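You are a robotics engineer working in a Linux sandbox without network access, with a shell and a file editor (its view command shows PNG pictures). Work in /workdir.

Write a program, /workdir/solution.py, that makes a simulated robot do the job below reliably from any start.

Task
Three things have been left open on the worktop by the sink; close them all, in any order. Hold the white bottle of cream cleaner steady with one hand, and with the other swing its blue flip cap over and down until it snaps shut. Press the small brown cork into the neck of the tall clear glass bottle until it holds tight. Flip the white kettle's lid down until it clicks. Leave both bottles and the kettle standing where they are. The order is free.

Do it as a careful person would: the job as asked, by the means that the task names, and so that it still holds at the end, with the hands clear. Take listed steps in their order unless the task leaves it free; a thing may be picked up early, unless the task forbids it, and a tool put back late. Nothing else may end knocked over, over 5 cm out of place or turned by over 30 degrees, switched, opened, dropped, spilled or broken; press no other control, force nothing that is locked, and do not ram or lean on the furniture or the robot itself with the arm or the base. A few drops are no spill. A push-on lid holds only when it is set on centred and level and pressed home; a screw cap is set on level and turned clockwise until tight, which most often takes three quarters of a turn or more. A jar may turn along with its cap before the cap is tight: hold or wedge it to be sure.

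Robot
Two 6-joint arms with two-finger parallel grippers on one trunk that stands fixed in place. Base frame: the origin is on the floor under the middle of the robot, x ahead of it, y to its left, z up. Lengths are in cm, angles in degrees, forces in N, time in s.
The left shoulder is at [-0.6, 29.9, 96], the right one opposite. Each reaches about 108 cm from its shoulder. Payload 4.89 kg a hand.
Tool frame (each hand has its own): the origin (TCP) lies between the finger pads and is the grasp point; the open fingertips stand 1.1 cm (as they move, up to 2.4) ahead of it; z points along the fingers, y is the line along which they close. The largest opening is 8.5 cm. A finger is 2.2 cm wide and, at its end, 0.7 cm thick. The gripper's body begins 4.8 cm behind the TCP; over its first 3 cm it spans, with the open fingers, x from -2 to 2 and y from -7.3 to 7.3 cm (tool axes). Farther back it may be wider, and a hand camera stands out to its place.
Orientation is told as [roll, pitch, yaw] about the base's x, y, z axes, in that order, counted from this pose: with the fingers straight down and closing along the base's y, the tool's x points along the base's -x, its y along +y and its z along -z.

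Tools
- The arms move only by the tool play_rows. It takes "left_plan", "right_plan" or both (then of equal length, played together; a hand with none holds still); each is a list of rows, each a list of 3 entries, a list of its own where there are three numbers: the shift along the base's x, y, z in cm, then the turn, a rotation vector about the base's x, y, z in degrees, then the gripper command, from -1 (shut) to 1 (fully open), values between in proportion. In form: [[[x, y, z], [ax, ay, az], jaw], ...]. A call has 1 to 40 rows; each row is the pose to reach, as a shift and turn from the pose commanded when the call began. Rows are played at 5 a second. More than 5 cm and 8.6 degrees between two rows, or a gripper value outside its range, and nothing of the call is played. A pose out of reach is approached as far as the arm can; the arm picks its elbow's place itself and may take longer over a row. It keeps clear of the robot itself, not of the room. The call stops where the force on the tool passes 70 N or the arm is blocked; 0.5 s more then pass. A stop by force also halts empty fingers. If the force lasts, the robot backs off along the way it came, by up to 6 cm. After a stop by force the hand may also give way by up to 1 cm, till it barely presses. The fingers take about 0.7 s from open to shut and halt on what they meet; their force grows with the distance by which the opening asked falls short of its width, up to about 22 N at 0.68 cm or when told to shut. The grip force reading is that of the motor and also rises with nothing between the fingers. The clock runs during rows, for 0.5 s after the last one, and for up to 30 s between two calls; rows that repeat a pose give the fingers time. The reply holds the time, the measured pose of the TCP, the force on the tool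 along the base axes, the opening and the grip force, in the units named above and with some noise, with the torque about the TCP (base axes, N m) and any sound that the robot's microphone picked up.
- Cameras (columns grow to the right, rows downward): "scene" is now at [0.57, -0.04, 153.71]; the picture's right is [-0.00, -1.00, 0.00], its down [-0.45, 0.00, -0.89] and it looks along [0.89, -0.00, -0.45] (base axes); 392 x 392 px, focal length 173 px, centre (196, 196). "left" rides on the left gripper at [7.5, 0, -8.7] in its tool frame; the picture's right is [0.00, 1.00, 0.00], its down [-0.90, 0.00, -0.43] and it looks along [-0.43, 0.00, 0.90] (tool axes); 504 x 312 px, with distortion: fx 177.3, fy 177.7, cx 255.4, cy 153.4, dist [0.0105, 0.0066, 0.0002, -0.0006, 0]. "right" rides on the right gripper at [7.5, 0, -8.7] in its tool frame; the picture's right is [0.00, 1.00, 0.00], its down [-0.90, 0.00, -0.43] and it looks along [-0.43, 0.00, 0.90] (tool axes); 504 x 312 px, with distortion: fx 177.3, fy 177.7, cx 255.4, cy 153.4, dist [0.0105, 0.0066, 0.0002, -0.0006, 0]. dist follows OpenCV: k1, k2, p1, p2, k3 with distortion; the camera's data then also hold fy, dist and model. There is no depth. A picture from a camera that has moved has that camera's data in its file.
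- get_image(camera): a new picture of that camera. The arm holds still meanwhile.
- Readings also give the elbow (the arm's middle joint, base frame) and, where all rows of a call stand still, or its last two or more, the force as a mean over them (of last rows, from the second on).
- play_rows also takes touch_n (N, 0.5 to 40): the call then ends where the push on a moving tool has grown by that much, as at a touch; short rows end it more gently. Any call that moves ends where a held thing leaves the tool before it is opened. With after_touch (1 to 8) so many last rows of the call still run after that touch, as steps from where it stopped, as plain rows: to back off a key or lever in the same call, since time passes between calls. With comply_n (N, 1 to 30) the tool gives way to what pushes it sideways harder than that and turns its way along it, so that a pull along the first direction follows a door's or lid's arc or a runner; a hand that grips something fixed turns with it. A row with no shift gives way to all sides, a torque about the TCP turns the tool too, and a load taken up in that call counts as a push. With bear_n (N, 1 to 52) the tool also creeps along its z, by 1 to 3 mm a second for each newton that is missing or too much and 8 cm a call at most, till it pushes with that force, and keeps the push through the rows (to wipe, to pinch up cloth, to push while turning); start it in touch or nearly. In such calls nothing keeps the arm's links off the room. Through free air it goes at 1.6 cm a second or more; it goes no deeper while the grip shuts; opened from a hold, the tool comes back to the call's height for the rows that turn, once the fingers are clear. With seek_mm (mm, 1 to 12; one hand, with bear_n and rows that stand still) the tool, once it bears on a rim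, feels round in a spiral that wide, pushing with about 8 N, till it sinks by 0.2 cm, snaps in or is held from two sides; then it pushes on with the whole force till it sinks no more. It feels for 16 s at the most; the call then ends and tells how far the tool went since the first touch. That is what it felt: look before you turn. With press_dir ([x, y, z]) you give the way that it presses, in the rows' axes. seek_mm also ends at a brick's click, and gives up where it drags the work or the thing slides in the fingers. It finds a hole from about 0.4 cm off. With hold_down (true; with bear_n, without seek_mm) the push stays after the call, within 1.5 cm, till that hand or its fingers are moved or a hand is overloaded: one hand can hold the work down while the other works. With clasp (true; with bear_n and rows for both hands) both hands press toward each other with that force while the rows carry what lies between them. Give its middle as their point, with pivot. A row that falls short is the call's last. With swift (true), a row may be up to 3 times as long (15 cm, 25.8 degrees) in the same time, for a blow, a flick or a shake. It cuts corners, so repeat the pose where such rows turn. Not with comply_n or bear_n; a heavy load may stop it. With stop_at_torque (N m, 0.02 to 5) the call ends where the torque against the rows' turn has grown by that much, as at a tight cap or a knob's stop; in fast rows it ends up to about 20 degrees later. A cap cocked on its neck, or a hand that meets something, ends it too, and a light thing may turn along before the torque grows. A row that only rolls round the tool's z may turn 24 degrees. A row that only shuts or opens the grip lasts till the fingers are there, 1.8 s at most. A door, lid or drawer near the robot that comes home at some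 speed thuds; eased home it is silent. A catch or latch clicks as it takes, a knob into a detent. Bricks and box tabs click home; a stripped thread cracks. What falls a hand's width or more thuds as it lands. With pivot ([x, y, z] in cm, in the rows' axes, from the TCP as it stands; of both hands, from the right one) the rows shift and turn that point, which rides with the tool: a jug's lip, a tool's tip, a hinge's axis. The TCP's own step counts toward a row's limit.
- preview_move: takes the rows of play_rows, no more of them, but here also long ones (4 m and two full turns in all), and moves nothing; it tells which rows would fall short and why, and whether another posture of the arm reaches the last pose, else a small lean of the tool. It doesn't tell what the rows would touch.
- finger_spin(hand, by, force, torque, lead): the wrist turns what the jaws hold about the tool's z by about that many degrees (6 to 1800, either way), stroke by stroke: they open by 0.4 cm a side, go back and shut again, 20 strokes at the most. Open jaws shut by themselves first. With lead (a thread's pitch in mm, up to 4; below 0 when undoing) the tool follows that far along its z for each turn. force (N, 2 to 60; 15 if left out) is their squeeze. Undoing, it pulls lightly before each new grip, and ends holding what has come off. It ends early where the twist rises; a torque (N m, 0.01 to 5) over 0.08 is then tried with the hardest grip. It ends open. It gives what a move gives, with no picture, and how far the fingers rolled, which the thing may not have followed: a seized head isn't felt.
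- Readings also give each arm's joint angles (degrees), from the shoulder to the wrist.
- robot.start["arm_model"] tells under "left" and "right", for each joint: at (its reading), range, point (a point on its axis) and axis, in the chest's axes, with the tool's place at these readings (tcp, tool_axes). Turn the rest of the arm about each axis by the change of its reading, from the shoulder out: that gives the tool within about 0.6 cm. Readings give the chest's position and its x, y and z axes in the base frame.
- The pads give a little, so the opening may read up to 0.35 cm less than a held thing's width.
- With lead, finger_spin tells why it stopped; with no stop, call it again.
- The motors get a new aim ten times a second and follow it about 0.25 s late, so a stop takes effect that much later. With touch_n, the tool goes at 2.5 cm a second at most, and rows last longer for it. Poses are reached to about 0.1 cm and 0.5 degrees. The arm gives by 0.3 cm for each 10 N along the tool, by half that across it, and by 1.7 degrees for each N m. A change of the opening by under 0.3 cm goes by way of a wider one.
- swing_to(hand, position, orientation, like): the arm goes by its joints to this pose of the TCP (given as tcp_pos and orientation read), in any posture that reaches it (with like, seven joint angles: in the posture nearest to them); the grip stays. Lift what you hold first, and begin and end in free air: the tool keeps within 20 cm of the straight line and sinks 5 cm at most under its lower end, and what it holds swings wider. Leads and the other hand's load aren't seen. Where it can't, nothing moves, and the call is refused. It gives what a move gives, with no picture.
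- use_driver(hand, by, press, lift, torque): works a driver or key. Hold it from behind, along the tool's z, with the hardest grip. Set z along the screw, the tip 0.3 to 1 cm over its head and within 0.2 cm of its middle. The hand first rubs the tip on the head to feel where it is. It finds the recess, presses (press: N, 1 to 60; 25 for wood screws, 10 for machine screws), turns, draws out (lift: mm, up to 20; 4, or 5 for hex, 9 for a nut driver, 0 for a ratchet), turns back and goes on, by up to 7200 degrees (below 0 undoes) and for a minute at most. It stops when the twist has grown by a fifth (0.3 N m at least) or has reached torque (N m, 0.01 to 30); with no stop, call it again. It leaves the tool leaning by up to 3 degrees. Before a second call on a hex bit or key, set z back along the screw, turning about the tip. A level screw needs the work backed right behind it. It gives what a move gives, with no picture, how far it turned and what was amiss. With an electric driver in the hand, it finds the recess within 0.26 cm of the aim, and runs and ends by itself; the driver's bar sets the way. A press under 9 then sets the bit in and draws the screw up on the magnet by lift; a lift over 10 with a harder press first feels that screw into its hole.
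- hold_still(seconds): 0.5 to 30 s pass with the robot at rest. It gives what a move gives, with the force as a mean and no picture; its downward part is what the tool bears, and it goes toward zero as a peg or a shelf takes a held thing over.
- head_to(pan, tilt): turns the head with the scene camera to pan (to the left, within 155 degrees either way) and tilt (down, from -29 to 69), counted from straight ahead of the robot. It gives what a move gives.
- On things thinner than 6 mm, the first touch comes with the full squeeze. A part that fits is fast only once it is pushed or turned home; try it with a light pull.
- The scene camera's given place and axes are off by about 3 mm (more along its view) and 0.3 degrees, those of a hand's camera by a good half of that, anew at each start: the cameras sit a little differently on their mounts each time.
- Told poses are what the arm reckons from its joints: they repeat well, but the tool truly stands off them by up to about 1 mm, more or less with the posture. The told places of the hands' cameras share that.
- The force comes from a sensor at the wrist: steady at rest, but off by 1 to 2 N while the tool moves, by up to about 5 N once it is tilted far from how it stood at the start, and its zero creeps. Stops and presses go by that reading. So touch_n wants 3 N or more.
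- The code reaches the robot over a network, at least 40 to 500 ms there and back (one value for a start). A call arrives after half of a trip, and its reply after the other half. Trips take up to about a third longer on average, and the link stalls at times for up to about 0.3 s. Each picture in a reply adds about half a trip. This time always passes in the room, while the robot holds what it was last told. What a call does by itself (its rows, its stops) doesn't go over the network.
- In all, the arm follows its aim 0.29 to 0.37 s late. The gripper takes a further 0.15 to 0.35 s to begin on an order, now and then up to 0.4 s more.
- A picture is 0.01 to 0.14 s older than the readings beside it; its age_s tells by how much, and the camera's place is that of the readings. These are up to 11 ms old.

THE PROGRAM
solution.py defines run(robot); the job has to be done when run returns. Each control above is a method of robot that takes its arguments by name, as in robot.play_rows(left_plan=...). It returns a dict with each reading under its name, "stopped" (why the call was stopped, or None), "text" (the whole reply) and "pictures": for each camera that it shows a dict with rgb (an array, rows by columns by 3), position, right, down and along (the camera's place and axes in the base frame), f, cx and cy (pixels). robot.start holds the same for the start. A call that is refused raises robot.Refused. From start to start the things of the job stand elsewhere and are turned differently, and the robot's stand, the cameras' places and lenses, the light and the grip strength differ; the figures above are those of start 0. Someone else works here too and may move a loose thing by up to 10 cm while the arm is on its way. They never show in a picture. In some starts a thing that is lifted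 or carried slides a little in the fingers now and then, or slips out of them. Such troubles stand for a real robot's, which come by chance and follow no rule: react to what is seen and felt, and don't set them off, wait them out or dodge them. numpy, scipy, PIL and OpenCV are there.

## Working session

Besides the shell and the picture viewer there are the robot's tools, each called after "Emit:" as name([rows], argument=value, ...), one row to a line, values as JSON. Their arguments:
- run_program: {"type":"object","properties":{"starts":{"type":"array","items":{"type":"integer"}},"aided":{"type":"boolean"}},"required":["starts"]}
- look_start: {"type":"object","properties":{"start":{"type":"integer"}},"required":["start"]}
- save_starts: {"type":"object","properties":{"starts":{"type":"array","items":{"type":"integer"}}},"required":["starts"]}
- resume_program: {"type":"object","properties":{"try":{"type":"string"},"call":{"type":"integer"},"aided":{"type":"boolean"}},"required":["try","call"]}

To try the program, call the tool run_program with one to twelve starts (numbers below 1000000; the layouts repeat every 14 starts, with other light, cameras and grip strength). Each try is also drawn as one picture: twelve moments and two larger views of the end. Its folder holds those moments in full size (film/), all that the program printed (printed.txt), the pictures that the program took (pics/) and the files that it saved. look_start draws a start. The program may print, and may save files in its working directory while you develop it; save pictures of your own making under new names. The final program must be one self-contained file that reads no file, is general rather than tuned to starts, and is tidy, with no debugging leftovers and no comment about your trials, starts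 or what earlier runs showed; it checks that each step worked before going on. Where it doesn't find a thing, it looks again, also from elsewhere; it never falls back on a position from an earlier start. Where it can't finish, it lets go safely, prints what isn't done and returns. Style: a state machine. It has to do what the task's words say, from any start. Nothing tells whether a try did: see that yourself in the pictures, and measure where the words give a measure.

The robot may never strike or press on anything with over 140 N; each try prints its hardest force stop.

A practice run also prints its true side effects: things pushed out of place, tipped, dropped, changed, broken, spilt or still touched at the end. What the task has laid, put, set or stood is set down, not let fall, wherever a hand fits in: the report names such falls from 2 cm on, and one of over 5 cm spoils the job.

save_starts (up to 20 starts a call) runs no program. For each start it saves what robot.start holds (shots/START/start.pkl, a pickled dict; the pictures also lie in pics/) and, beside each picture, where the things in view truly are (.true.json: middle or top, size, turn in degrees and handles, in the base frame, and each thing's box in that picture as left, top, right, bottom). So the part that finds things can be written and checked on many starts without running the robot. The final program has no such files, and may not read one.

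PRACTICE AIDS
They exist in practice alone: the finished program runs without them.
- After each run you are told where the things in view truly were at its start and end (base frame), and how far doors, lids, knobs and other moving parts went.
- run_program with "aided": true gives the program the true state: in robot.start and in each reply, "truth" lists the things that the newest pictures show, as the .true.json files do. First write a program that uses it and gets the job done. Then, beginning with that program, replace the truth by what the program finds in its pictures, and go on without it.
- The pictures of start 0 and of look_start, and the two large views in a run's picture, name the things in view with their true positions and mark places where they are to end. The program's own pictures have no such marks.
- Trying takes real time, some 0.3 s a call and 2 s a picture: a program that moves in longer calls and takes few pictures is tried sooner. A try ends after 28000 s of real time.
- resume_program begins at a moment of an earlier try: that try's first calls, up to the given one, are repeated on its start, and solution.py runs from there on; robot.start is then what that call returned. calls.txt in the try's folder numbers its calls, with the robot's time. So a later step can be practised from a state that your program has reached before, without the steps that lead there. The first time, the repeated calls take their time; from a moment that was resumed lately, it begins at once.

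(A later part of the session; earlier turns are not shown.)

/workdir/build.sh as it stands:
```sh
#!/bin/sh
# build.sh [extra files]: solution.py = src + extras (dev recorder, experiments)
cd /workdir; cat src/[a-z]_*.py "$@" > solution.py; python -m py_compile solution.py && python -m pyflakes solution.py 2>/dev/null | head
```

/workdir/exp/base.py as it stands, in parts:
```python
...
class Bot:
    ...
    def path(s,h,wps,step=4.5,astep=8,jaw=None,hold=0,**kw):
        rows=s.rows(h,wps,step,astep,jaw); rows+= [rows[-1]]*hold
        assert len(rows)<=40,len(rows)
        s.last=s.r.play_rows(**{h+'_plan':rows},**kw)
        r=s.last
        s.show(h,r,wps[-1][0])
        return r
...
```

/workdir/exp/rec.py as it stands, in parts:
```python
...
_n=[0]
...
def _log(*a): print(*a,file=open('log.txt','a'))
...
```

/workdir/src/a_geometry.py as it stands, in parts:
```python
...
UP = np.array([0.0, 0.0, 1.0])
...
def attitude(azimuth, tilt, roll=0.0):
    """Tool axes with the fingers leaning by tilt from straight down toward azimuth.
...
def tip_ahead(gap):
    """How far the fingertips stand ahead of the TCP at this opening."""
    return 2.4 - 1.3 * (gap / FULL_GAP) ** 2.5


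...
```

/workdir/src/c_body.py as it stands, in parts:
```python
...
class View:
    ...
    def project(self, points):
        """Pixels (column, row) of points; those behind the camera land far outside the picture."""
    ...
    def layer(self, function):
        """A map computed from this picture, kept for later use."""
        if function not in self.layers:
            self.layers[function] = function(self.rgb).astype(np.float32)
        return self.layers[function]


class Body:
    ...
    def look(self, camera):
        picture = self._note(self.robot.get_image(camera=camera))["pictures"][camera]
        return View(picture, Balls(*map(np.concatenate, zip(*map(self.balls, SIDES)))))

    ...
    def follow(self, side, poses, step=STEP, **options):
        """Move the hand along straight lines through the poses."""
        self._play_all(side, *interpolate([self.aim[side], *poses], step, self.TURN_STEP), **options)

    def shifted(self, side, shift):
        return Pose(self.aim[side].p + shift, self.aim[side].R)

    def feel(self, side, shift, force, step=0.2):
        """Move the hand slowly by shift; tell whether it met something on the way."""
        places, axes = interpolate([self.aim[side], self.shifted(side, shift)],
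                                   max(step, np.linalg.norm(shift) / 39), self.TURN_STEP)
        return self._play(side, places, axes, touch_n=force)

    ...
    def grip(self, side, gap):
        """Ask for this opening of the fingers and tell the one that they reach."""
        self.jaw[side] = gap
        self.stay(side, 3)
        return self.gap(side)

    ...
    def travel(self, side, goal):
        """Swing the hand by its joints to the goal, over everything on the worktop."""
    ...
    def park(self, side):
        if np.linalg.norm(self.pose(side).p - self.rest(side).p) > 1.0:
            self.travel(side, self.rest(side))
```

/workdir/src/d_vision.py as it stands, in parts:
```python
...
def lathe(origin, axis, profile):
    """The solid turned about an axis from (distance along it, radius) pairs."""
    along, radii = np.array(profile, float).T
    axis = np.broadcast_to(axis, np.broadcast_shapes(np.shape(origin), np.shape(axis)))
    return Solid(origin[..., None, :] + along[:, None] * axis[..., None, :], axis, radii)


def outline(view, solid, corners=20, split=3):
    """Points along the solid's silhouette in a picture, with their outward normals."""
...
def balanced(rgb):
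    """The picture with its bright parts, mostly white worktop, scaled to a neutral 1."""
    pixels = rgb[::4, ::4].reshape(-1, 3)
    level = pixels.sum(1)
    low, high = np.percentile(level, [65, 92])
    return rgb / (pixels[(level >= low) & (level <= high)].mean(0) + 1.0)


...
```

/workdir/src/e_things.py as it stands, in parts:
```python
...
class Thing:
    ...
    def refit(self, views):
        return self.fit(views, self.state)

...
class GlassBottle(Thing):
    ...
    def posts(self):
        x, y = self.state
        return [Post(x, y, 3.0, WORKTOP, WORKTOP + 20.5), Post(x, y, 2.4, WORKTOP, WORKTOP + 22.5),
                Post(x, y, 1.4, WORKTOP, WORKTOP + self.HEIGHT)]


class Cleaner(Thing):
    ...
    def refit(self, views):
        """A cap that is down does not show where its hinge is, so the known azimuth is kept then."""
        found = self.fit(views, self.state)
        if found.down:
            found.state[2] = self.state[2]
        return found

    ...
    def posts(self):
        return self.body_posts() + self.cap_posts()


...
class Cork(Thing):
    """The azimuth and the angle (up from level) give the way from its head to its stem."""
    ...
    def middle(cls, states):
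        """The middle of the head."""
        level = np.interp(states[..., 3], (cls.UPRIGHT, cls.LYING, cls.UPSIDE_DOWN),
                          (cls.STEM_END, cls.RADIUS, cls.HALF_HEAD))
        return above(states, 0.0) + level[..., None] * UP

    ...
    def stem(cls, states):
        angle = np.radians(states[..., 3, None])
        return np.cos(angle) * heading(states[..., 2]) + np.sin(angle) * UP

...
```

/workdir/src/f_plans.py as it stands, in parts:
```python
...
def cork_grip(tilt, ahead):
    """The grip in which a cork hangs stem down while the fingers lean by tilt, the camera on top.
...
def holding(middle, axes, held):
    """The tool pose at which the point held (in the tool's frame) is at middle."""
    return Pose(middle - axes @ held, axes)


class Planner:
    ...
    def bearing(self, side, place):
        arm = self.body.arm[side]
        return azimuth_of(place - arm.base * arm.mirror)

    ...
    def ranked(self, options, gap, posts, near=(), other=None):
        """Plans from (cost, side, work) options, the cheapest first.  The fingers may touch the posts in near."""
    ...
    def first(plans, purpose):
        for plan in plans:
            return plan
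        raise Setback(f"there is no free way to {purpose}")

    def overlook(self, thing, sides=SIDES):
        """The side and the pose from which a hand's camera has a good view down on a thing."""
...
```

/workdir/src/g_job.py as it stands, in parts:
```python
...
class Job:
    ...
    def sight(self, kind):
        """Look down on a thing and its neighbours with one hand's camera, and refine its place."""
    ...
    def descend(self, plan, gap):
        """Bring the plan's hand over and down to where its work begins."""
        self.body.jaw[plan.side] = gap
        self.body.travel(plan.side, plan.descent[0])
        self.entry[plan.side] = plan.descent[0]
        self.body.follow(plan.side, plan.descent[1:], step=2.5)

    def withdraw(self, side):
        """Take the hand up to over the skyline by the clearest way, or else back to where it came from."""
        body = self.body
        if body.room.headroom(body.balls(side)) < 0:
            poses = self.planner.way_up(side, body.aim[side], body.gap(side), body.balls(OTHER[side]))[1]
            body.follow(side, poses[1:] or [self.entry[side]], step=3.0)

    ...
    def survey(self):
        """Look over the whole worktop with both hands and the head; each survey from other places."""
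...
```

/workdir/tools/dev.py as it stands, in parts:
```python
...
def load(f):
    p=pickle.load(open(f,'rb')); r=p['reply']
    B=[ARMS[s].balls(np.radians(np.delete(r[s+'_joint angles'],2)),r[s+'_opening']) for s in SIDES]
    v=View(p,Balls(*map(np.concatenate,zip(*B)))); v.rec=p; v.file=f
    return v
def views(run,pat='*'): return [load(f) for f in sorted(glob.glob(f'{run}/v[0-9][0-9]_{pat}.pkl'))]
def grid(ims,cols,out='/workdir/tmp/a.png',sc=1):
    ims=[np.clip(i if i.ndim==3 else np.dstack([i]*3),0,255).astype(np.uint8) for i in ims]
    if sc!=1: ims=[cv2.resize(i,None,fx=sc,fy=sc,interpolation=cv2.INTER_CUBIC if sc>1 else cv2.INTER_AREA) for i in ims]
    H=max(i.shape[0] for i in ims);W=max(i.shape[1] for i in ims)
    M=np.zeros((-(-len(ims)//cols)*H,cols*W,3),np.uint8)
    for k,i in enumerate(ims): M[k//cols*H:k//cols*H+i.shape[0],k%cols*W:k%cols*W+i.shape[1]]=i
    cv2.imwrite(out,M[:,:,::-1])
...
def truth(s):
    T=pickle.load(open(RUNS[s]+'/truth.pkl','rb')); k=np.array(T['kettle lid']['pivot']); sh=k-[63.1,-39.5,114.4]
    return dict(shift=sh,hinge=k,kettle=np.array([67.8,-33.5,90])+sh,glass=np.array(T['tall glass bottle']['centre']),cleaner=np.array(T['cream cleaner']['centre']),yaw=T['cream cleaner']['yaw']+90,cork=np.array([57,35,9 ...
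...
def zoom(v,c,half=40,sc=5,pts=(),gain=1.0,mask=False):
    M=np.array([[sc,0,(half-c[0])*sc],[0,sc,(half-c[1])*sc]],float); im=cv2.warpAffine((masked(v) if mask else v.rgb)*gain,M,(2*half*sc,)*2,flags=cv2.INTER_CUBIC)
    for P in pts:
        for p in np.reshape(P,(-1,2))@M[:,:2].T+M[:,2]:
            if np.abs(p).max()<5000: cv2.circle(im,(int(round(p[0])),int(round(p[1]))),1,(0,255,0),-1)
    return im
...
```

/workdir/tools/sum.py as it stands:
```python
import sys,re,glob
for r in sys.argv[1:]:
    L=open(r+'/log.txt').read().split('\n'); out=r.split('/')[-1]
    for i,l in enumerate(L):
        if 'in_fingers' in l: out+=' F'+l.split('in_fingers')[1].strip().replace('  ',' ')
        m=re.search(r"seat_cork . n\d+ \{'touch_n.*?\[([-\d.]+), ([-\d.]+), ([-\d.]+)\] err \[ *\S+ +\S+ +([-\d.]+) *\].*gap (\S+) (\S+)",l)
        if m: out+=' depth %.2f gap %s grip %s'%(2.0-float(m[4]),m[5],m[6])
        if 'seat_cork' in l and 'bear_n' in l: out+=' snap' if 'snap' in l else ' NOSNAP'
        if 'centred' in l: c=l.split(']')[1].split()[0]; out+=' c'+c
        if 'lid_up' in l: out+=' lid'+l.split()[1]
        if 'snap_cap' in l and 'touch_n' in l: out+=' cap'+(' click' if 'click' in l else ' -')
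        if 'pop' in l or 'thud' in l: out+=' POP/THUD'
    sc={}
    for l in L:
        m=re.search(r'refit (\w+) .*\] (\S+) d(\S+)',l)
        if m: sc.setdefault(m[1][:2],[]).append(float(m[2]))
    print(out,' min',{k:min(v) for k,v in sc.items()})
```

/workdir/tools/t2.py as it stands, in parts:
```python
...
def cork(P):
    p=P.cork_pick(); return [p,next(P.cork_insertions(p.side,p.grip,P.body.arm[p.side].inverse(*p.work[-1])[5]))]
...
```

Emit:
run_program(starts=[9,8,10,13], aided=true)

```text
start 9: the program ran to its end; ended at 124 s after 63 calls; force stops 0; side effects: none; picture: runs/020_start9/film.png
truly, at the start (base frame, cm): cream cleaner middle [72.3, -10.6, 100.3], turned -159.0 degrees; cream cleaner flip lid middle [73.7, -14.3, 111.4], turned to 150.0 degrees (shut 0.0, open 150.0); tall glass bottle middle [72.1, 39.0, 107.5], turned -43.0 degrees; kettle lid middle [68.8, -33.7, 121.4], turned to 81.9 degrees (shut 0.0, open 82.0)
truly, at the end (base frame, cm): cream cleaner middle [72.3, -10.6, 100.3], turned -159.0 degrees; cream cleaner flip lid middle [73.7, -14.3, 111.4], turned to 150.0 degrees (shut 0.0, open 150.0); tall glass bottle middle [72.1, 38.9, 107.5], turned -43.0 degrees; kettle lid middle [68.8, -33.7, 121.4], turned to 81.9 degrees (shut 0.0, open 82.0); tall bottle's cork middle [72.1, 38.9, 125.4], turned -88.0 degrees
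truly, parts that move: cream cleaner flip lid turns from 0 (shut) to 150 (open) degrees: 150 at the start, 150 to 150 on the way, 150 at the end; kettle lid turns from 0 (shut) to 82 (open) degrees: 81.9 at the start, 81.9 to 81.9 on the way, 81.9 at the end
drop from 15.0
Setback in lift_cork: the cork is not in the fingers

start 8: the program ran to its end; ended at 243 s after 112 calls; force stops 0; side effects: tall bottle/cap tipped; picture: runs/020_start8/film.png
truly, at the start (base frame, cm): cream cleaner middle [48.3, -12.7, 100.3], turned -89.0 degrees; cream cleaner flip lid middle [52.2, -12.6, 111.4], turned to 150.0 degrees (shut 0.0, open 150.0); tall glass bottle middle [70.1, 17.7, 107.5], turned -118.0 degrees; kettle lid middle [63.8, -38.7, 121.4], turned to 81.9 degrees (shut 0.0, open 82.0)
truly, at the end (base frame, cm): cream cleaner middle [48.3, -12.7, 100.3], turned -89.0 degrees; cream cleaner flip lid middle [52.2, -12.6, 111.4], turned to 150.0 degrees (shut 0.0, open 150.0); tall glass bottle middle [70.1, 17.7, 107.5], turned -118.0 degrees; kettle lid middle [63.8, -38.7, 121.4], turned to 81.9 degrees (shut 0.0, open 82.0)
truly, parts that move: cream cleaner flip lid turns from 0 (shut) to 150 (open) degrees: 150 at the start, 150 to 150 on the way, 150 at the end; kettle lid turns from 0 (shut) to 82 (open) degrees: 81.9 at the start, 81.9 to 81.9 on the way, 81.9 at the end; kettle switch turns from 0 (shut) to 14 (open) degrees: -0 at the start, -0 to -0 on the way, -0 at the end
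Setback in take_cork: the cork is not where it was
Setback in take_cork: the cork is not where it was
Setback in take_cork: the cork is not where it was
Setback in take_cork: the cork is not where it was
Setback in take_cork: the cork is not where it was
Not done: the cork is not fast in the glass bottle

start 10: the program ran to its end; ended at 124 s after 62 calls; force stops 0; side effects: none; picture: runs/020_start10/film.png
truly, at the start (base frame, cm): cream cleaner middle [59.1, -13.3, 100.3], turned 169.0 degrees; cream cleaner flip lid middle [58.3, -17.2, 111.4], turned to 150.0 degrees (shut 0.0, open 150.0); tall glass bottle middle [66.2, 17.4, 107.5], turned 173.0 degrees; kettle lid middle [58.8, -43.7, 121.4], turned to 81.9 degrees (shut 0.0, open 82.0)
truly, at the end (base frame, cm): cream cleaner middle [59.1, -13.3, 100.3], turned 169.0 degrees; cream cleaner flip lid middle [58.3, -17.2, 111.4], turned to 150.0 degrees (shut 0.0, open 150.0); tall glass bottle middle [66.2, 17.4, 107.5], turned 174.0 degrees; kettle lid middle [58.8, -43.7, 121.4], turned to 81.9 degrees (shut 0.0, open 82.0)
truly, parts that move: cream cleaner flip lid turns from 0 (shut) to 150 (open) degrees: 150 at the start, 150 to 150 on the way, 150 at the end; kettle lid turns from 0 (shut) to 82 (open) degrees: 81.9 at the start, 81.9 to 81.9 on the way, 81.9 at the end
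drop from 3.0
Setback in lift_cork: the cork is not in the fingers

start 13: the program ran to its end; ended at 117 s after 64 calls; force stops 0; side effects: none; picture: runs/020_start13/film.png
truly, at the start (base frame, cm): cream cleaner middle [64.9, 1.8, 100.3], turned -50.0 degrees; cream cleaner flip lid middle [67.9, 4.3, 111.4], turned to 150.0 degrees (shut 0.0, open 150.0); tall glass bottle middle [61.3, 18.4, 107.5], turned 101.0 degrees; kettle lid middle [68.8, -33.7, 121.4], turned to 81.9 degrees (shut 0.0, open 82.0)
truly, at the end (base frame, cm): cream cleaner middle [64.9, 1.8, 100.3], turned -50.0 degrees; cream cleaner flip lid middle [67.9, 4.3, 111.4], turned to 150.0 degrees (shut 0.0, open 150.0); tall glass bottle middle [61.4, 18.4, 107.5], turned 101.0 degrees; kettle lid middle [68.8, -33.7, 121.4], turned to 81.9 degrees (shut 0.0, open 82.0)
truly, parts that move: cream cleaner flip lid turns from 0 (shut) to 150 (open) degrees: 150 at the start, 150 to 150 on the way, 150 at the end; kettle lid turns from 0 (shut) to 82 (open) degrees: 81.9 at the start, 81.9 to 81.9 on the way, 81.9 at the end
drop from 3.0
Setback in lift_cork: the cork is not in the fingers
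```

```bash
cd /workdir && grep -v -E "survey|look v" runs/020_start8/log.txt | cut -c1-200 | head -40; cat runs/020_start8/printed.txt; python tools/sum.py runs/020_start{9,10,13}; grep -h -E "take_stock|refit Cork|plan the cork" runs/020_start{9,10,13}/log.txt | sed 's/Kettle.*Cork/Cork/'
```

```text
   take_stock front 43.0 Kettle[ 67.88 -33.31  54.    82.  ] 0.44 Cleaner[ 48.35 -12.78   2.   152.  ] 0.58 GlassBottle[70.15 17.8 ] 0.58 Cork[56.98 35.26  0.   90.  ] 0.50
  26.1 take_cork l n7  [52.54, 35.8, 132.8] err [ 0.02 -0.05  0.  ] F [0.1 0.2 0.2] gap 8.52 0.0  
   refit Cork [56.98 35.13  0.   90.  ] 0.52 d0.13
   plan the cork l c1.5 az52 t45 r180 [ 0.    0.   34.18]
  31.1 take_cork l n17  [55.98, 33.83, 131.83] err [-0.03 -0.03 -0.01] F [ 0.1  0.  -1.4] gap 5.04 0.1  
  35.1 take_cork l n15  [56.02, 33.82, 97.71] err [ 0.01 -0.04  0.05] F [ 0.   0.  -1.1] gap 5.04 0.1  
   refit Cork [57.24 35.28  0.   90.  ] 0.65 d0.30
  37.5 take_cork l n5  [56.28, 33.99, 92.65] err [ 0.01 -0.02 -0.01] F [ 0.   0.1 -1.2] gap 5.04 0.0  
  39.7 take_cork l n3  [56.28, 33.99, 92.65] err [ 0.01 -0.02 -0.01] F [ 0.09  0.07 -1.05] gap 2.28 36.1  
  43.7 turn_cork l n15  [58.17, 36.58, 97.71] err [-0.05  0.04  0.05] F [0.4 0.9 1.4] gap 2.24 36.1  
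  50.1 set_cork_down l n27 {'touch_n': 3.0} [58.21, 36.6, 92.5] err [-0.01  0.06  0.04] F [0.  0.9 1.6] gap 2.24 35.8  
  52.4 set_cork_down l n3  [58.21, 36.6, 92.5] err [-0.01  0.06  0.04] F [0.02 1.14 1.61] gap 5.0 0.1  
  53.9 set_cork_down l n3  [58.19, 36.57, 97.53] err [-0.03  0.03  0.07] F [0. 1. 1.] gap 5.0 0.0  
  57.5 recover l n13  [58.17, 36.48, 131.86] err [-0.05 -0.06  0.02] F [0.  0.9 1.1] gap 5.0 0.1  
  62.1 recover l n18  [34.02, 52.02, 140.48] err [ 0.02  0.02 -0.02] F [0.3 0.  0. ] gap 5.0 0.1  
   take_stock front 43.0 Kettle[ 68.06 -33.42  54.    82.  ] 0.45 Cleaner[ 48.38 -12.8    2.5  147.  ] 0.57 GlassBottle[70.12 17.7 ] 0.57 Cork[ 79.47  -0.62 266.25   0.  ] 0.40
  89.8 take_cork r n16  [66.52, -7.9, 134.52] err [-0.01  0.01 -0.03] F [-0.5  0.8  1.1] gap 8.52 0.0  
   refit Cork [ 79.12   0.06 272.81   0.  ] 0.28 d0.76
  94.5 recover r n16  [34.01, -51.97, 140.48] err [ 0.01  0.03 -0.02] F [0.2 0.5 0.3] gap 8.52 0.1  
   take_stock front 42.8 Kettle[ 67.93 -33.27  54.31  82.  ] 0.46 Cleaner[ 48.3  -12.78   2.   150.5 ] 0.61 GlassBottle[70.07 17.8 ] 0.61 Cork[43.74 -2.71 77.81  0.  ] 0.33
 123.4 take_cork r n13  [40.61, -5.89, 132.77] err [-0.01  0.06 -0.03] F [-0.3  0.3  0.3] gap 8.52 0.0  
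   refit Cork [43.4  -3.8  72.19  0.  ] 0.25 d1.14
 127.5 recover r n13  [34.0, -51.97, 140.47] err [ 0.    0.03 -0.03] F [-0.7  0.5  0.6] gap 8.52 0.1  
   take_stock front 43.0 Kettle[ 67.91 -33.31  55.56  82.  ] 0.45 Cleaner[ 48.35 -12.8    2.   152.  ] 0.58 GlassBottle[70.15 17.77] 0.58 Cork[ 43.9  -43.4  275.62   0.  ] 0.39
 153.8 take_cork r n4  [39.38, -43.26, 132.82] err [-0.02 -0.02  0.02] F [-1.1  0.4  0.5] gap 8.52 0.0  
   refit Cork [ 43.32 -43.22 294.38   0.  ] 0.27 d0.61
 156.0 recover r n4  [33.96, -51.94, 140.46] err [-0.04  0.06 -0.04] F [-0.3  0.4  0.3] gap 8.52 0.1  
   take_stock front 43.0 Kettle[ 67.99 -33.39  54.    82.  ] 0.45 Cleaner[ 48.35 -12.83   3.   147.5 ] 0.58 GlassBottle[70.05 17.72] 0.56 Cork[ 79.62  -0.4  256.88   0.  ] 0.41
 184.9 take_cork r n16  [66.69, -7.68, 134.55] err [0.   0.03 0.  ] F [-0.8  0.4  1.3] gap 8.52 0.0  
   refit Cork [ 79.15   0.23 272.81   0.  ] 0.27 d0.79
 189.7 recover r n16  [34.0, -51.92, 140.53] err [0.   0.08 0.03] F [0.1 0.4 0.2] gap 8.52 0.0  
   take_stock front 42.8 Kettle[ 67.85 -33.24  55.25  82.  ] 0.46 Cleaner[ 48.3  -12.78   1.5  151.  ] 0.60 GlassBottle[70.1 17.8] 0.60 Cork[43.74 -2.51 80.62  0.  ] 0.33
 219.2 take_cork r n13  [40.6, -5.79, 132.77] err [-0.03 -0.02 -0.03] F [-0.8  0.4  0.4] gap 8.52 0.1  
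   refit Cork [43.57 -4.15 90.    0.  ] 0.24 d1.64
 223.5 recover r n13  [33.98, -51.95, 140.54] err [-0.02  0.05  0.04] F [-1.4  1.   0.3] gap 8.52 0.0  
   take_stock front 43.0 Kettle[ 67.91 -33.35  54.94  82.  ] 0.45 Cleaner[ 48.32 -12.8    2.5  151.5 ] 0.59 GlassBottle[70.12 17.77] 0.58 Cork[ 43.82 -43.65 276.56   0.  ] 0.39
Setback in take_cork: the cork is not where it was
Setback in take_cork: the cork is not where it was
Setback in take_cork: the cork is not where it was
Setback in take_cork: the cork is not where it was
Setback in take_cork: the cork is not where it was
Not done: the cork is not fast in the glass bottle
020_start9 POP/THUD c10.58 F[-0.06 -0.08 -1.62] depth 0.35 gap 2.28 grip 21.9 snap  min {'Co': 0.64, 'Gl': 0.67}
020_start10 c6.90 F[-0.11 0.02 -0.97] depth 1.28 gap 2.28 grip 25.9 snap  min {'Co': 0.59, 'Gl': 0.63}
020_start13 c9.22 c9.74 F[-0.05 0.  -0.56] depth 1.21 gap 2.28 grip 28.8 snap  min {'Co': 0.56, 'Gl': 0.67}
   take_stock front 48.2 Cork[ 61.82  40.03   0.   -90.  ] 0.67
   refit Cork [ 61.86  39.96   0.   -90.  ] 0.67 d0.08
   refit Cork [ 61.89  39.81   0.   -90.  ] 0.71 d0.15
   take_stock front 48.2 Cork[ 61.27  40.07   0.   -90.  ] 0.63
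   refit Cork [ 61.18  40.04   0.   -90.  ] 0.64 d0.10
   refit Cork [ 61.27  39.85   0.   -90.  ] 0.70 d0.21
   take_stock front 37.8 Cork[ 51.93  29.7    0.   -90.  ] 0.61
   refit Cork [ 51.76  29.85   0.   -90.  ] 0.64 d0.23
   refit Cork [ 52.06  29.7    0.   -90.  ] 0.60 d0.34
   take_stock front 38.5 Cork[ 52.    29.65   0.   -90.  ] 0.61
   refit Cork [ 51.74  29.74   0.   -90.  ] 0.59 d0.28
   refit Cork [ 51.98  29.59   0.   -90.  ] 0.62 d0.29
   take_stock front 48.2 Cork[ 62.01  39.72   0.   -90.  ] 0.55
   refit Cork [ 61.95  39.77   0.   -90.  ] 0.57 d0.08
   refit Cork [ 62.12  39.74   0.   -90.  ] 0.64 d0.17
   take_stock front 48.2 Cork[ 61.94  39.09   0.   -90.  ] 0.51
   refit Cork [ 61.91  39.11   0.   -90.  ] 0.56 d0.04
   refit Cork [ 62.02  39.07 -15.   -90.  ] 0.65 d0.12
```

```bash
cd /workdir && cat > tools/t10.py <<'EOF'
exec(open('tools/dev.py').read())
V=views('runs/020_start8','survey')
for v in V[5:15]:
    print(os.path.basename(v.file),[(t['name'],t.get('centre')) for t in (v.rec['truth'] or []) if 'cork' in t['name']])
grid([V[5].rgb,V[8].rgb,V[10].rgb,V[9].rgb[60:372]],2)
EOF
python tools/t10.py
```

```text
v08_survey.pkl []
v09_survey.pkl []
v10_survey.pkl []
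v11_survey.pkl []
v12_survey.pkl []
v14_survey.pkl []
v15_survey.pkl []
v16_survey.pkl []
v17_survey.pkl []
v18_survey.pkl []
```

View /workdir/tmp/a.png

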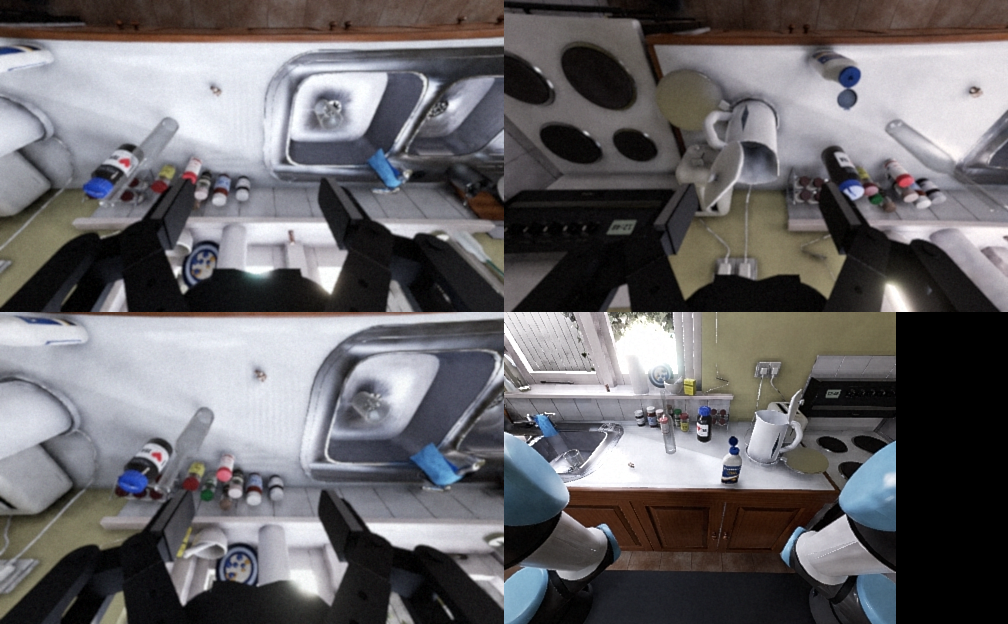

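```bash
cd /workdir && cat > tools/t10.py <<'EOF'
exec(open('tools/dev.py').read())
V=views('runs/020_start8')
c=np.array([57.3,35.3,91.2])
ims=[zoom(V[i],V[i].project(c),14,7) for i in (0,3,4,5)]+[zoom(V[6],V[6].project(c),49,2)]+[zoom(V[i],V[i].project(c),14,7) for i in (7,10,11,13,16)]
W=views('runs/019_start112','take_cork'); c=np.array([57,35,91.8])
ims+=[zoom(W[0],W[0].project(c),14,7),zoom(W[1],W[1].project(c),49,2)]
W=views('runs/019_start112','survey'); ims+=[zoom(W[i],W[i].project(c),14,7) for i in (0,3,4)]
grid(ims,5)
EOF
python tools/t10.py
```

```text
(no output)
```

View /workdir/tmp/a.png

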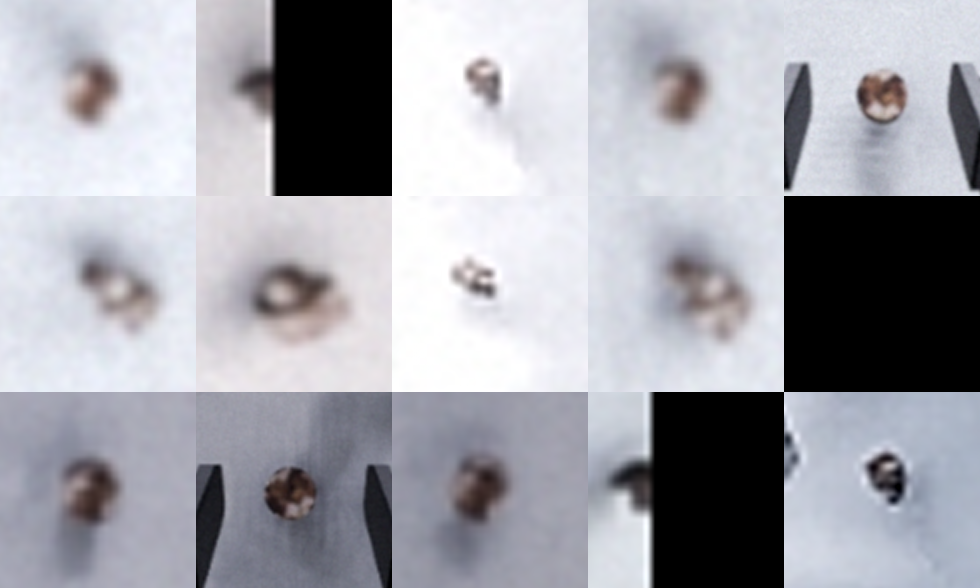

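```bash
cd /workdir && cat > exp/post.py <<'EOF'


# ---- experiment: pictures of the cork in all postures
def run(robot):
    J=Job(robot); b=J.body; s='left'; P=J.planner
    rng=np.random.default_rng(int(robot.start['pictures']['scene']['rgb'].sum()))
    J.survey(); J.things[Cork].state[3]=-90; J.sight(Cork)
    bear=P.bearing(s,J.things[Cork].place)
    def down(first,gap=5.0):
        plan=P.first(P.ranked([(0,s,[first,first])],5.0,P.posts(Cork)),'x'); J.descend(plan,gap)
    def close(tag,cork,axes,offs):
        mid=Cork.middle(cork.state); pt=cork_grip(36,0.3).point
        for i,(a,u) in enumerate(offs):
            pose=holding(mid+a*axes[:,1]+u*UP,axes,pt)
            if i==0: down(pose)
            else: b.follow(s,[pose],step=3.0)
            b.look(s); _log('DATA',tag,_n[0],*cork.state)
    def turn(cork,A,B,new):
        tip=tip_ahead(2.28); t=np.arccos(-A[2,2]); mid=Cork.middle(cork.state); m2=Cork.middle(new.state)
        pt=np.array([0,0,tip-(0.85 if t<0.1 else 0.1)])
        down(holding(mid+5*UP,A,pt)); b.follow(s,[holding(mid,A,pt)],step=1.5); b.grip(s,0.0)
        b.follow(s,[holding(mid+5*UP,A,pt),holding(m2+5*UP,B,pt)],step=2.0)
        b.follow(s,[holding(m2+0.8*UP,B,pt)],step=1.5); b.feel(s,-0.85*UP,3.0); b.grip(s,5.0); b.follow(s,[b.shifted(s,5*UP)],step=2.0); J.withdraw(s)
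        return new
    def data(tag,cork):
        b.park(s); n=_n[0]; J.survey(); _log('SURVEY',tag,n+1,*cork.state); J.things[Cork]=cork
        side,pose=P.overlook(cork,[s]); b.travel(s,pose); b.look(s); _log('OVER',tag,_n[0],*cork.state)
        close(tag,cork,attitude(bear-35,36,180),[(7,8),(0,5),(-7,8)]); J.withdraw(s)
    c=J.things[Cork]
    close('up',c,attitude(bear-35,36,180),[(7,8),(-7,8),(0,5)])
    c=c.refit([b.look(s)]); c.state[3]=-90; J.withdraw(s); xy=c.state[:2].copy()
    az=bear+rng.uniform(-100,-60)
    c=turn(c,attitude(az,-45,0),attitude(az,45,0),Cork([*xy,az,0],1))
    data('lying',c)
    close('lying0',c,attitude(az,40,0),[(7,8),(0,5),(-7,8)]); J.withdraw(s)
    az2=bear+90+rng.uniform(-15,15)
    c=turn(c,attitude(az,0,0),attitude(az2,0,0),Cork([*xy,az2,0],1))
    data('lying',c)
    c=turn(c,attitude(az2,-45,0),attitude(az2,45,0),Cork([*xy,az2,90],1))
    data('inv',c)
    b.park(s)
EOF
./build.sh exp/rec.py exp/post.py
```

```text
(no output)
```

Emit:
run_program(starts=[8,22,24,27], aided=true)

```text
start 8: the program ran to its end; ended at 299 s after 134 calls; force stops 0; side effects: tall bottle/cap tipped; picture: runs/021_start8/film.png
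truly, at the start (base frame, cm): cream cleaner middle [48.3, -12.7, 100.3], turned -89.0 degrees; cream cleaner flip lid middle [52.2, -12.6, 111.4], turned to 150.0 degrees (shut 0.0, open 150.0); tall glass bottle middle [70.1, 17.7, 107.5], turned -118.0 degrees; kettle lid middle [63.8, -38.7, 121.4], turned to 81.9 degrees (shut 0.0, open 82.0)
truly, at the end (base frame, cm): cream cleaner middle [48.3, -12.7, 100.3], turned -89.0 degrees; cream cleaner flip lid middle [52.2, -12.6, 111.4], turned to 150.0 degrees (shut 0.0, open 150.0); tall glass bottle middle [70.1, 17.7, 107.5], turned -118.0 degrees; kettle lid middle [63.8, -38.7, 121.4], turned to 81.9 degrees (shut 0.0, open 82.0)
truly, parts that move: cream cleaner flip lid turns from 0 (shut) to 150 (open) degrees: 150 at the start, 150 to 150 on the way, 150 at the end; kettle lid turns from 0 (shut) to 82 (open) degrees: 81.9 at the start, 81.9 to 81.9 on the way, 81.9 at the end

start 22: the program ran to its end; ended at 297 s after 134 calls; force stops 0; side effects: tall bottle/cap tipped; picture: runs/021_start22/film.png
truly, at the start (base frame, cm): cream cleaner middle [48.3, -12.7, 100.3], turned -89.0 degrees; cream cleaner flip lid middle [52.2, -12.6, 111.4], turned to 150.0 degrees (shut 0.0, open 150.0); tall glass bottle middle [70.1, 17.7, 107.5], turned -118.0 degrees; kettle lid middle [63.8, -38.7, 121.4], turned to 81.9 degrees (shut 0.0, open 82.0)
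truly, at the end (base frame, cm): cream cleaner middle [48.3, -12.7, 100.3], turned -89.0 degrees; cream cleaner flip lid middle [52.2, -12.6, 111.4], turned to 150.0 degrees (shut 0.0, open 150.0); tall glass bottle middle [70.1, 17.7, 107.5], turned -118.0 degrees; kettle lid middle [63.8, -38.7, 121.4], turned to 81.9 degrees (shut 0.0, open 82.0)
truly, parts that move: cream cleaner flip lid turns from 0 (shut) to 150 (open) degrees: 150 at the start, 150 to 150 on the way, 150 at the end; kettle lid turns from 0 (shut) to 82 (open) degrees: 81.9 at the start, 81.9 to 81.9 on the way, 81.9 at the end

start 24: the program ran to its end; ended at 261 s after 134 calls; force stops 0; side effects: tall bottle/cap tipped; picture: runs/021_start24/film.png
truly, at the start (base frame, cm): cream cleaner middle [59.1, -13.3, 100.3], turned 169.0 degrees; cream cleaner flip lid middle [58.3, -17.2, 111.4], turned to 150.0 degrees (shut 0.0, open 150.0); tall glass bottle middle [66.2, 17.4, 107.5], turned 173.0 degrees; kettle lid middle [58.8, -43.7, 121.4], turned to 81.9 degrees (shut 0.0, open 82.0)
truly, at the end (base frame, cm): cream cleaner middle [59.1, -13.3, 100.3], turned 169.0 degrees; cream cleaner flip lid middle [58.3, -17.2, 111.4], turned to 150.0 degrees (shut 0.0, open 150.0); tall glass bottle middle [66.2, 17.4, 107.5], turned 173.0 degrees; kettle lid middle [58.8, -43.7, 121.4], turned to 81.9 degrees (shut 0.0, open 82.0)
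truly, parts that move: cream cleaner flip lid turns from 0 (shut) to 150 (open) degrees: 150 at the start, 150 to 150 on the way, 150 at the end; kettle lid turns from 0 (shut) to 82 (open) degrees: 81.9 at the start, 81.9 to 81.9 on the way, 81.9 at the end

start 27: the program crashed; ended at 39 s after 23 calls; force stops 0; side effects: none; picture: runs/021_start27/film.png
truly, at the start (base frame, cm): cream cleaner middle [64.9, 1.8, 100.3], turned -50.0 degrees; cream cleaner flip lid middle [67.9, 4.3, 111.4], turned to 150.0 degrees (shut 0.0, open 150.0); tall glass bottle middle [61.3, 18.4, 107.5], turned 101.0 degrees; kettle lid middle [68.8, -33.7, 121.4], turned to 81.9 degrees (shut 0.0, open 82.0)
truly, at the end (base frame, cm): cream cleaner middle [64.9, 1.8, 100.3], turned -50.0 degrees; cream cleaner flip lid middle [67.9, 4.3, 111.4], turned to 150.0 degrees (shut 0.0, open 150.0); tall glass bottle middle [61.3, 18.4, 107.5], turned 101.0 degrees; kettle lid middle [68.8, -33.7, 121.4], turned to 81.9 degrees (shut 0.0, open 82.0); tall bottle's cork middle [62.0, 40.0, 91.8], turned -90.0 degrees
truly, parts that move: cream cleaner flip lid turns from 0 (shut) to 150 (open) degrees: 150 at the start, 150 to 150 on the way, 150 at the end; kettle lid turns from 0 (shut) to 82 (open) degrees: 81.9 at the start, 81.9 to 81.9 on the way, 81.9 at the end
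Traceback (most recent call last):
  File "solution.py", line 1642, in run
    c=turn(c,attitude(az,-45,0),attitude(az,45,0),Cork([*xy,az,0],1))
  File "solution.py", line 1630, in turn
    down(holding(mid+5*UP,A,pt)); b.follow(s,[holding(mid,A,pt)],step=1.5); b.grip(s,0.0)
    ~~~~^^^^^^^^^^^^^^^^^^^^^^^^
  File "solution.py", line 1619, in down
    plan=P.first(P.ranked([(0,s,[first,first])],5.0,P.posts(Cork)),'x'); J.descend(plan,gap)
  File "solution.py", line 1603, in _f
    r=_first(plans,purpose)
  File "solution.py", line 1049, in first
    raise Setback(f"there is no free way to {purpose}")
<run_path>.Setback: there is no free way to x
```

```bash
cd /workdir && cat >> tools/dev.py <<'EOF'
def corkdata(pat='runs/02[1]_start*'):
    for r in sorted(glob.glob(pat)):
        for l in open(r+'/log.txt'):
            w=l.split()
            if w and w[0] in ('DATA','OVER','SURVEY'):
                n=int(w[2]); st=np.array(list(map(float,w[3:7])))
                yield r,w[0],w[1],[load(glob.glob(r+'/v%02d_*.pkl'%k)[0]) for k in range(n,n+(5 if w[0]=='SURVEY' else 1))],st
EOF
cat > tools/t10.py <<'EOF'
exec(open('tools/dev.py').read())
ims=[]
for r,kind,tag,V,st in corkdata():
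    if kind!='DATA' or '27' in r: continue
    v=V[0]; T=[(t['centre'],t.get('yaw')) for t in (v.rec['truth'] or []) if 'cork' in t['name']]
    L=[outline(v,lathe(Cork.middle(st),Cork.stem(st),p)).pixels[::6] for p in (Cork.HEAD,Cork.STEM)]
    ims.append(zoom(v,v.project(Cork.middle(st)),34,2))
    if 'start8' in r: print(tag,st.round(1),T)
grid(ims,9)
EOF
python tools/t10.py
```

```text
up [ 56.7  35.2   0.  -90. ] [([57.0, 35.0, 91.8], -90.0)]
up [ 56.7  35.2   0.  -90. ] [([57.0, 35.0, 91.8], -90.0)]
up [ 56.7  35.2   0.  -90. ] [([57.0, 35.0, 91.8], -90.0)]
lying [ 57.   34.8 -81.5   0. ] [([57.1, 34.2, 91.1], -171.0)]
lying [ 57.   34.8 -81.5   0. ] [([57.1, 34.2, 91.1], -171.0)]
lying [ 57.   34.8 -81.5   0. ] [([57.1, 34.2, 91.1], -171.0)]
lying0 [ 57.   34.8 -81.5   0. ] [([57.1, 34.2, 91.1], -171.0)]
lying0 [ 57.   34.8 -81.5   0. ] [([57.1, 34.2, 91.1], -171.0)]
lying0 [ 57.   34.8 -81.5   0. ] [([57.1, 34.2, 91.1], -171.0)]
lying [57.  34.8 78.7  0. ] [([57.1, 35.3, 91.1], -11.0)]
lying [57.  34.8 78.7  0. ] [([57.1, 35.3, 91.1], -11.0)]
lying [57.  34.8 78.7  0. ] [([57.1, 35.3, 91.1], -11.0)]
inv [57.  34.8 78.7 90. ] [([57.1, 34.8, 91.8], -93.0)]
inv [57.  34.8 78.7 90. ] [([57.1, 34.8, 91.8], -93.0)]
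inv [57.  34.8 78.7 90. ] [([57.1, 34.8, 91.8], -93.0)]
```

View /workdir/tmp/a.png

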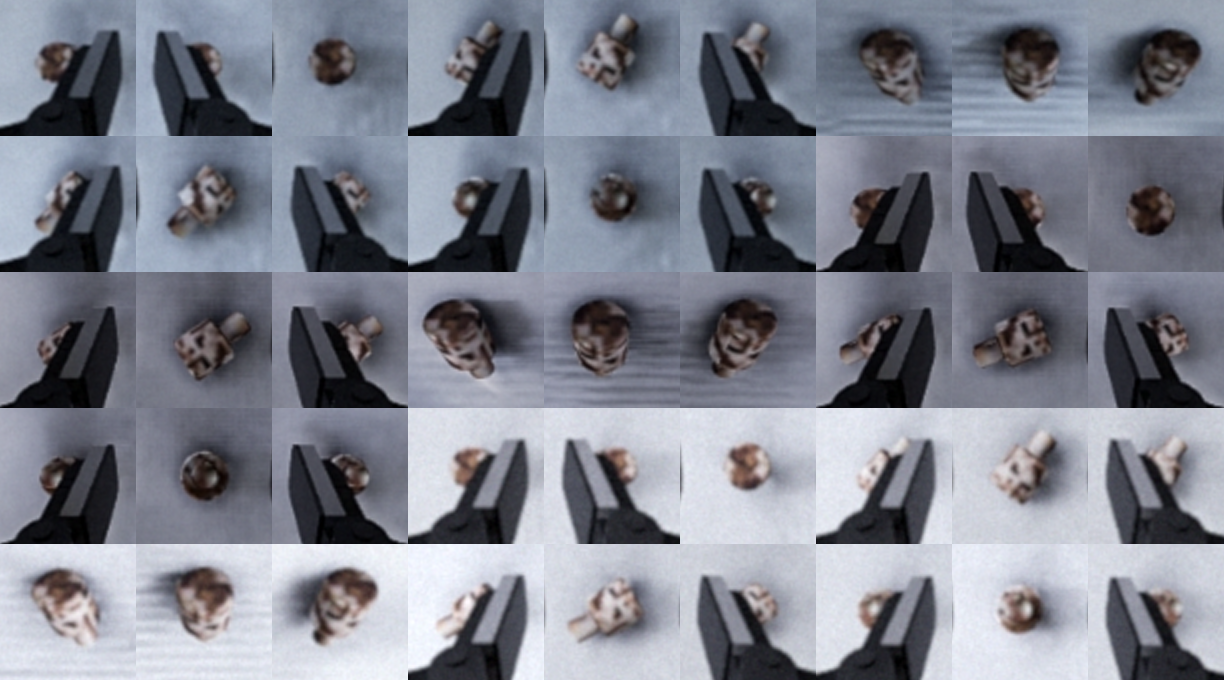

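```bash
cd /workdir && cat > tools/t11.py <<'EOF'
exec(open('tools/dev.py').read())
import functools
def dataset():
    D=[]
    for r,kind,tag,V,st in corkdata():
        if kind=='SURVEY': D.append((r,tag,V,st))
    V=views('runs/020_start8','survey')
    for i in (5,10,15): D.append(('runs/020_start8','lying',V[i:i+5],np.array([57.4,35.5,232,0])))
    for r in sorted(glob.glob('runs/01[2489]_start*')+glob.glob('runs/02[01]_start*')):
        s=int(r.split('start')[1])%14
        F=sorted(glob.glob(r+'/v*_survey.pkl')) or sorted(glob.glob(r+'/v0*_s[A-E].pkl'))
        D.append((r,'up',[load(f) for f in F[:5]],np.array([*truth(s)['cork'][:2],0,-90])))
    return D
if __name__=='__main__':
    D=dataset(); ims=[]
    def warmth(rgb):
        red,green,blue=cv2.split(cv2.GaussianBlur(balanced(rgb),(0,0),0.6)); return (red-blue)/(red+blue+0.15)
    for r,tag,V,st in D[:12]+D[12::9]:
        v=V[0]; c=v.project(Cork.middle(st)); M=np.array([[3,0,(12-c[0])*3],[0,3,(12-c[1])*3]],float)
        w=lambda im:cv2.warpAffine(im,M,(72,72),flags=cv2.INTER_CUBIC)
        ims.append(np.concatenate([w(v.rgb),np.dstack([w(128+v.layer(warmth)*800)]*3),np.dstack([w(v.layer(corkness)*255)]*3)],0))
    grid(ims,16)
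EOF
python tools/t11.py
```

```text
(no output)
```

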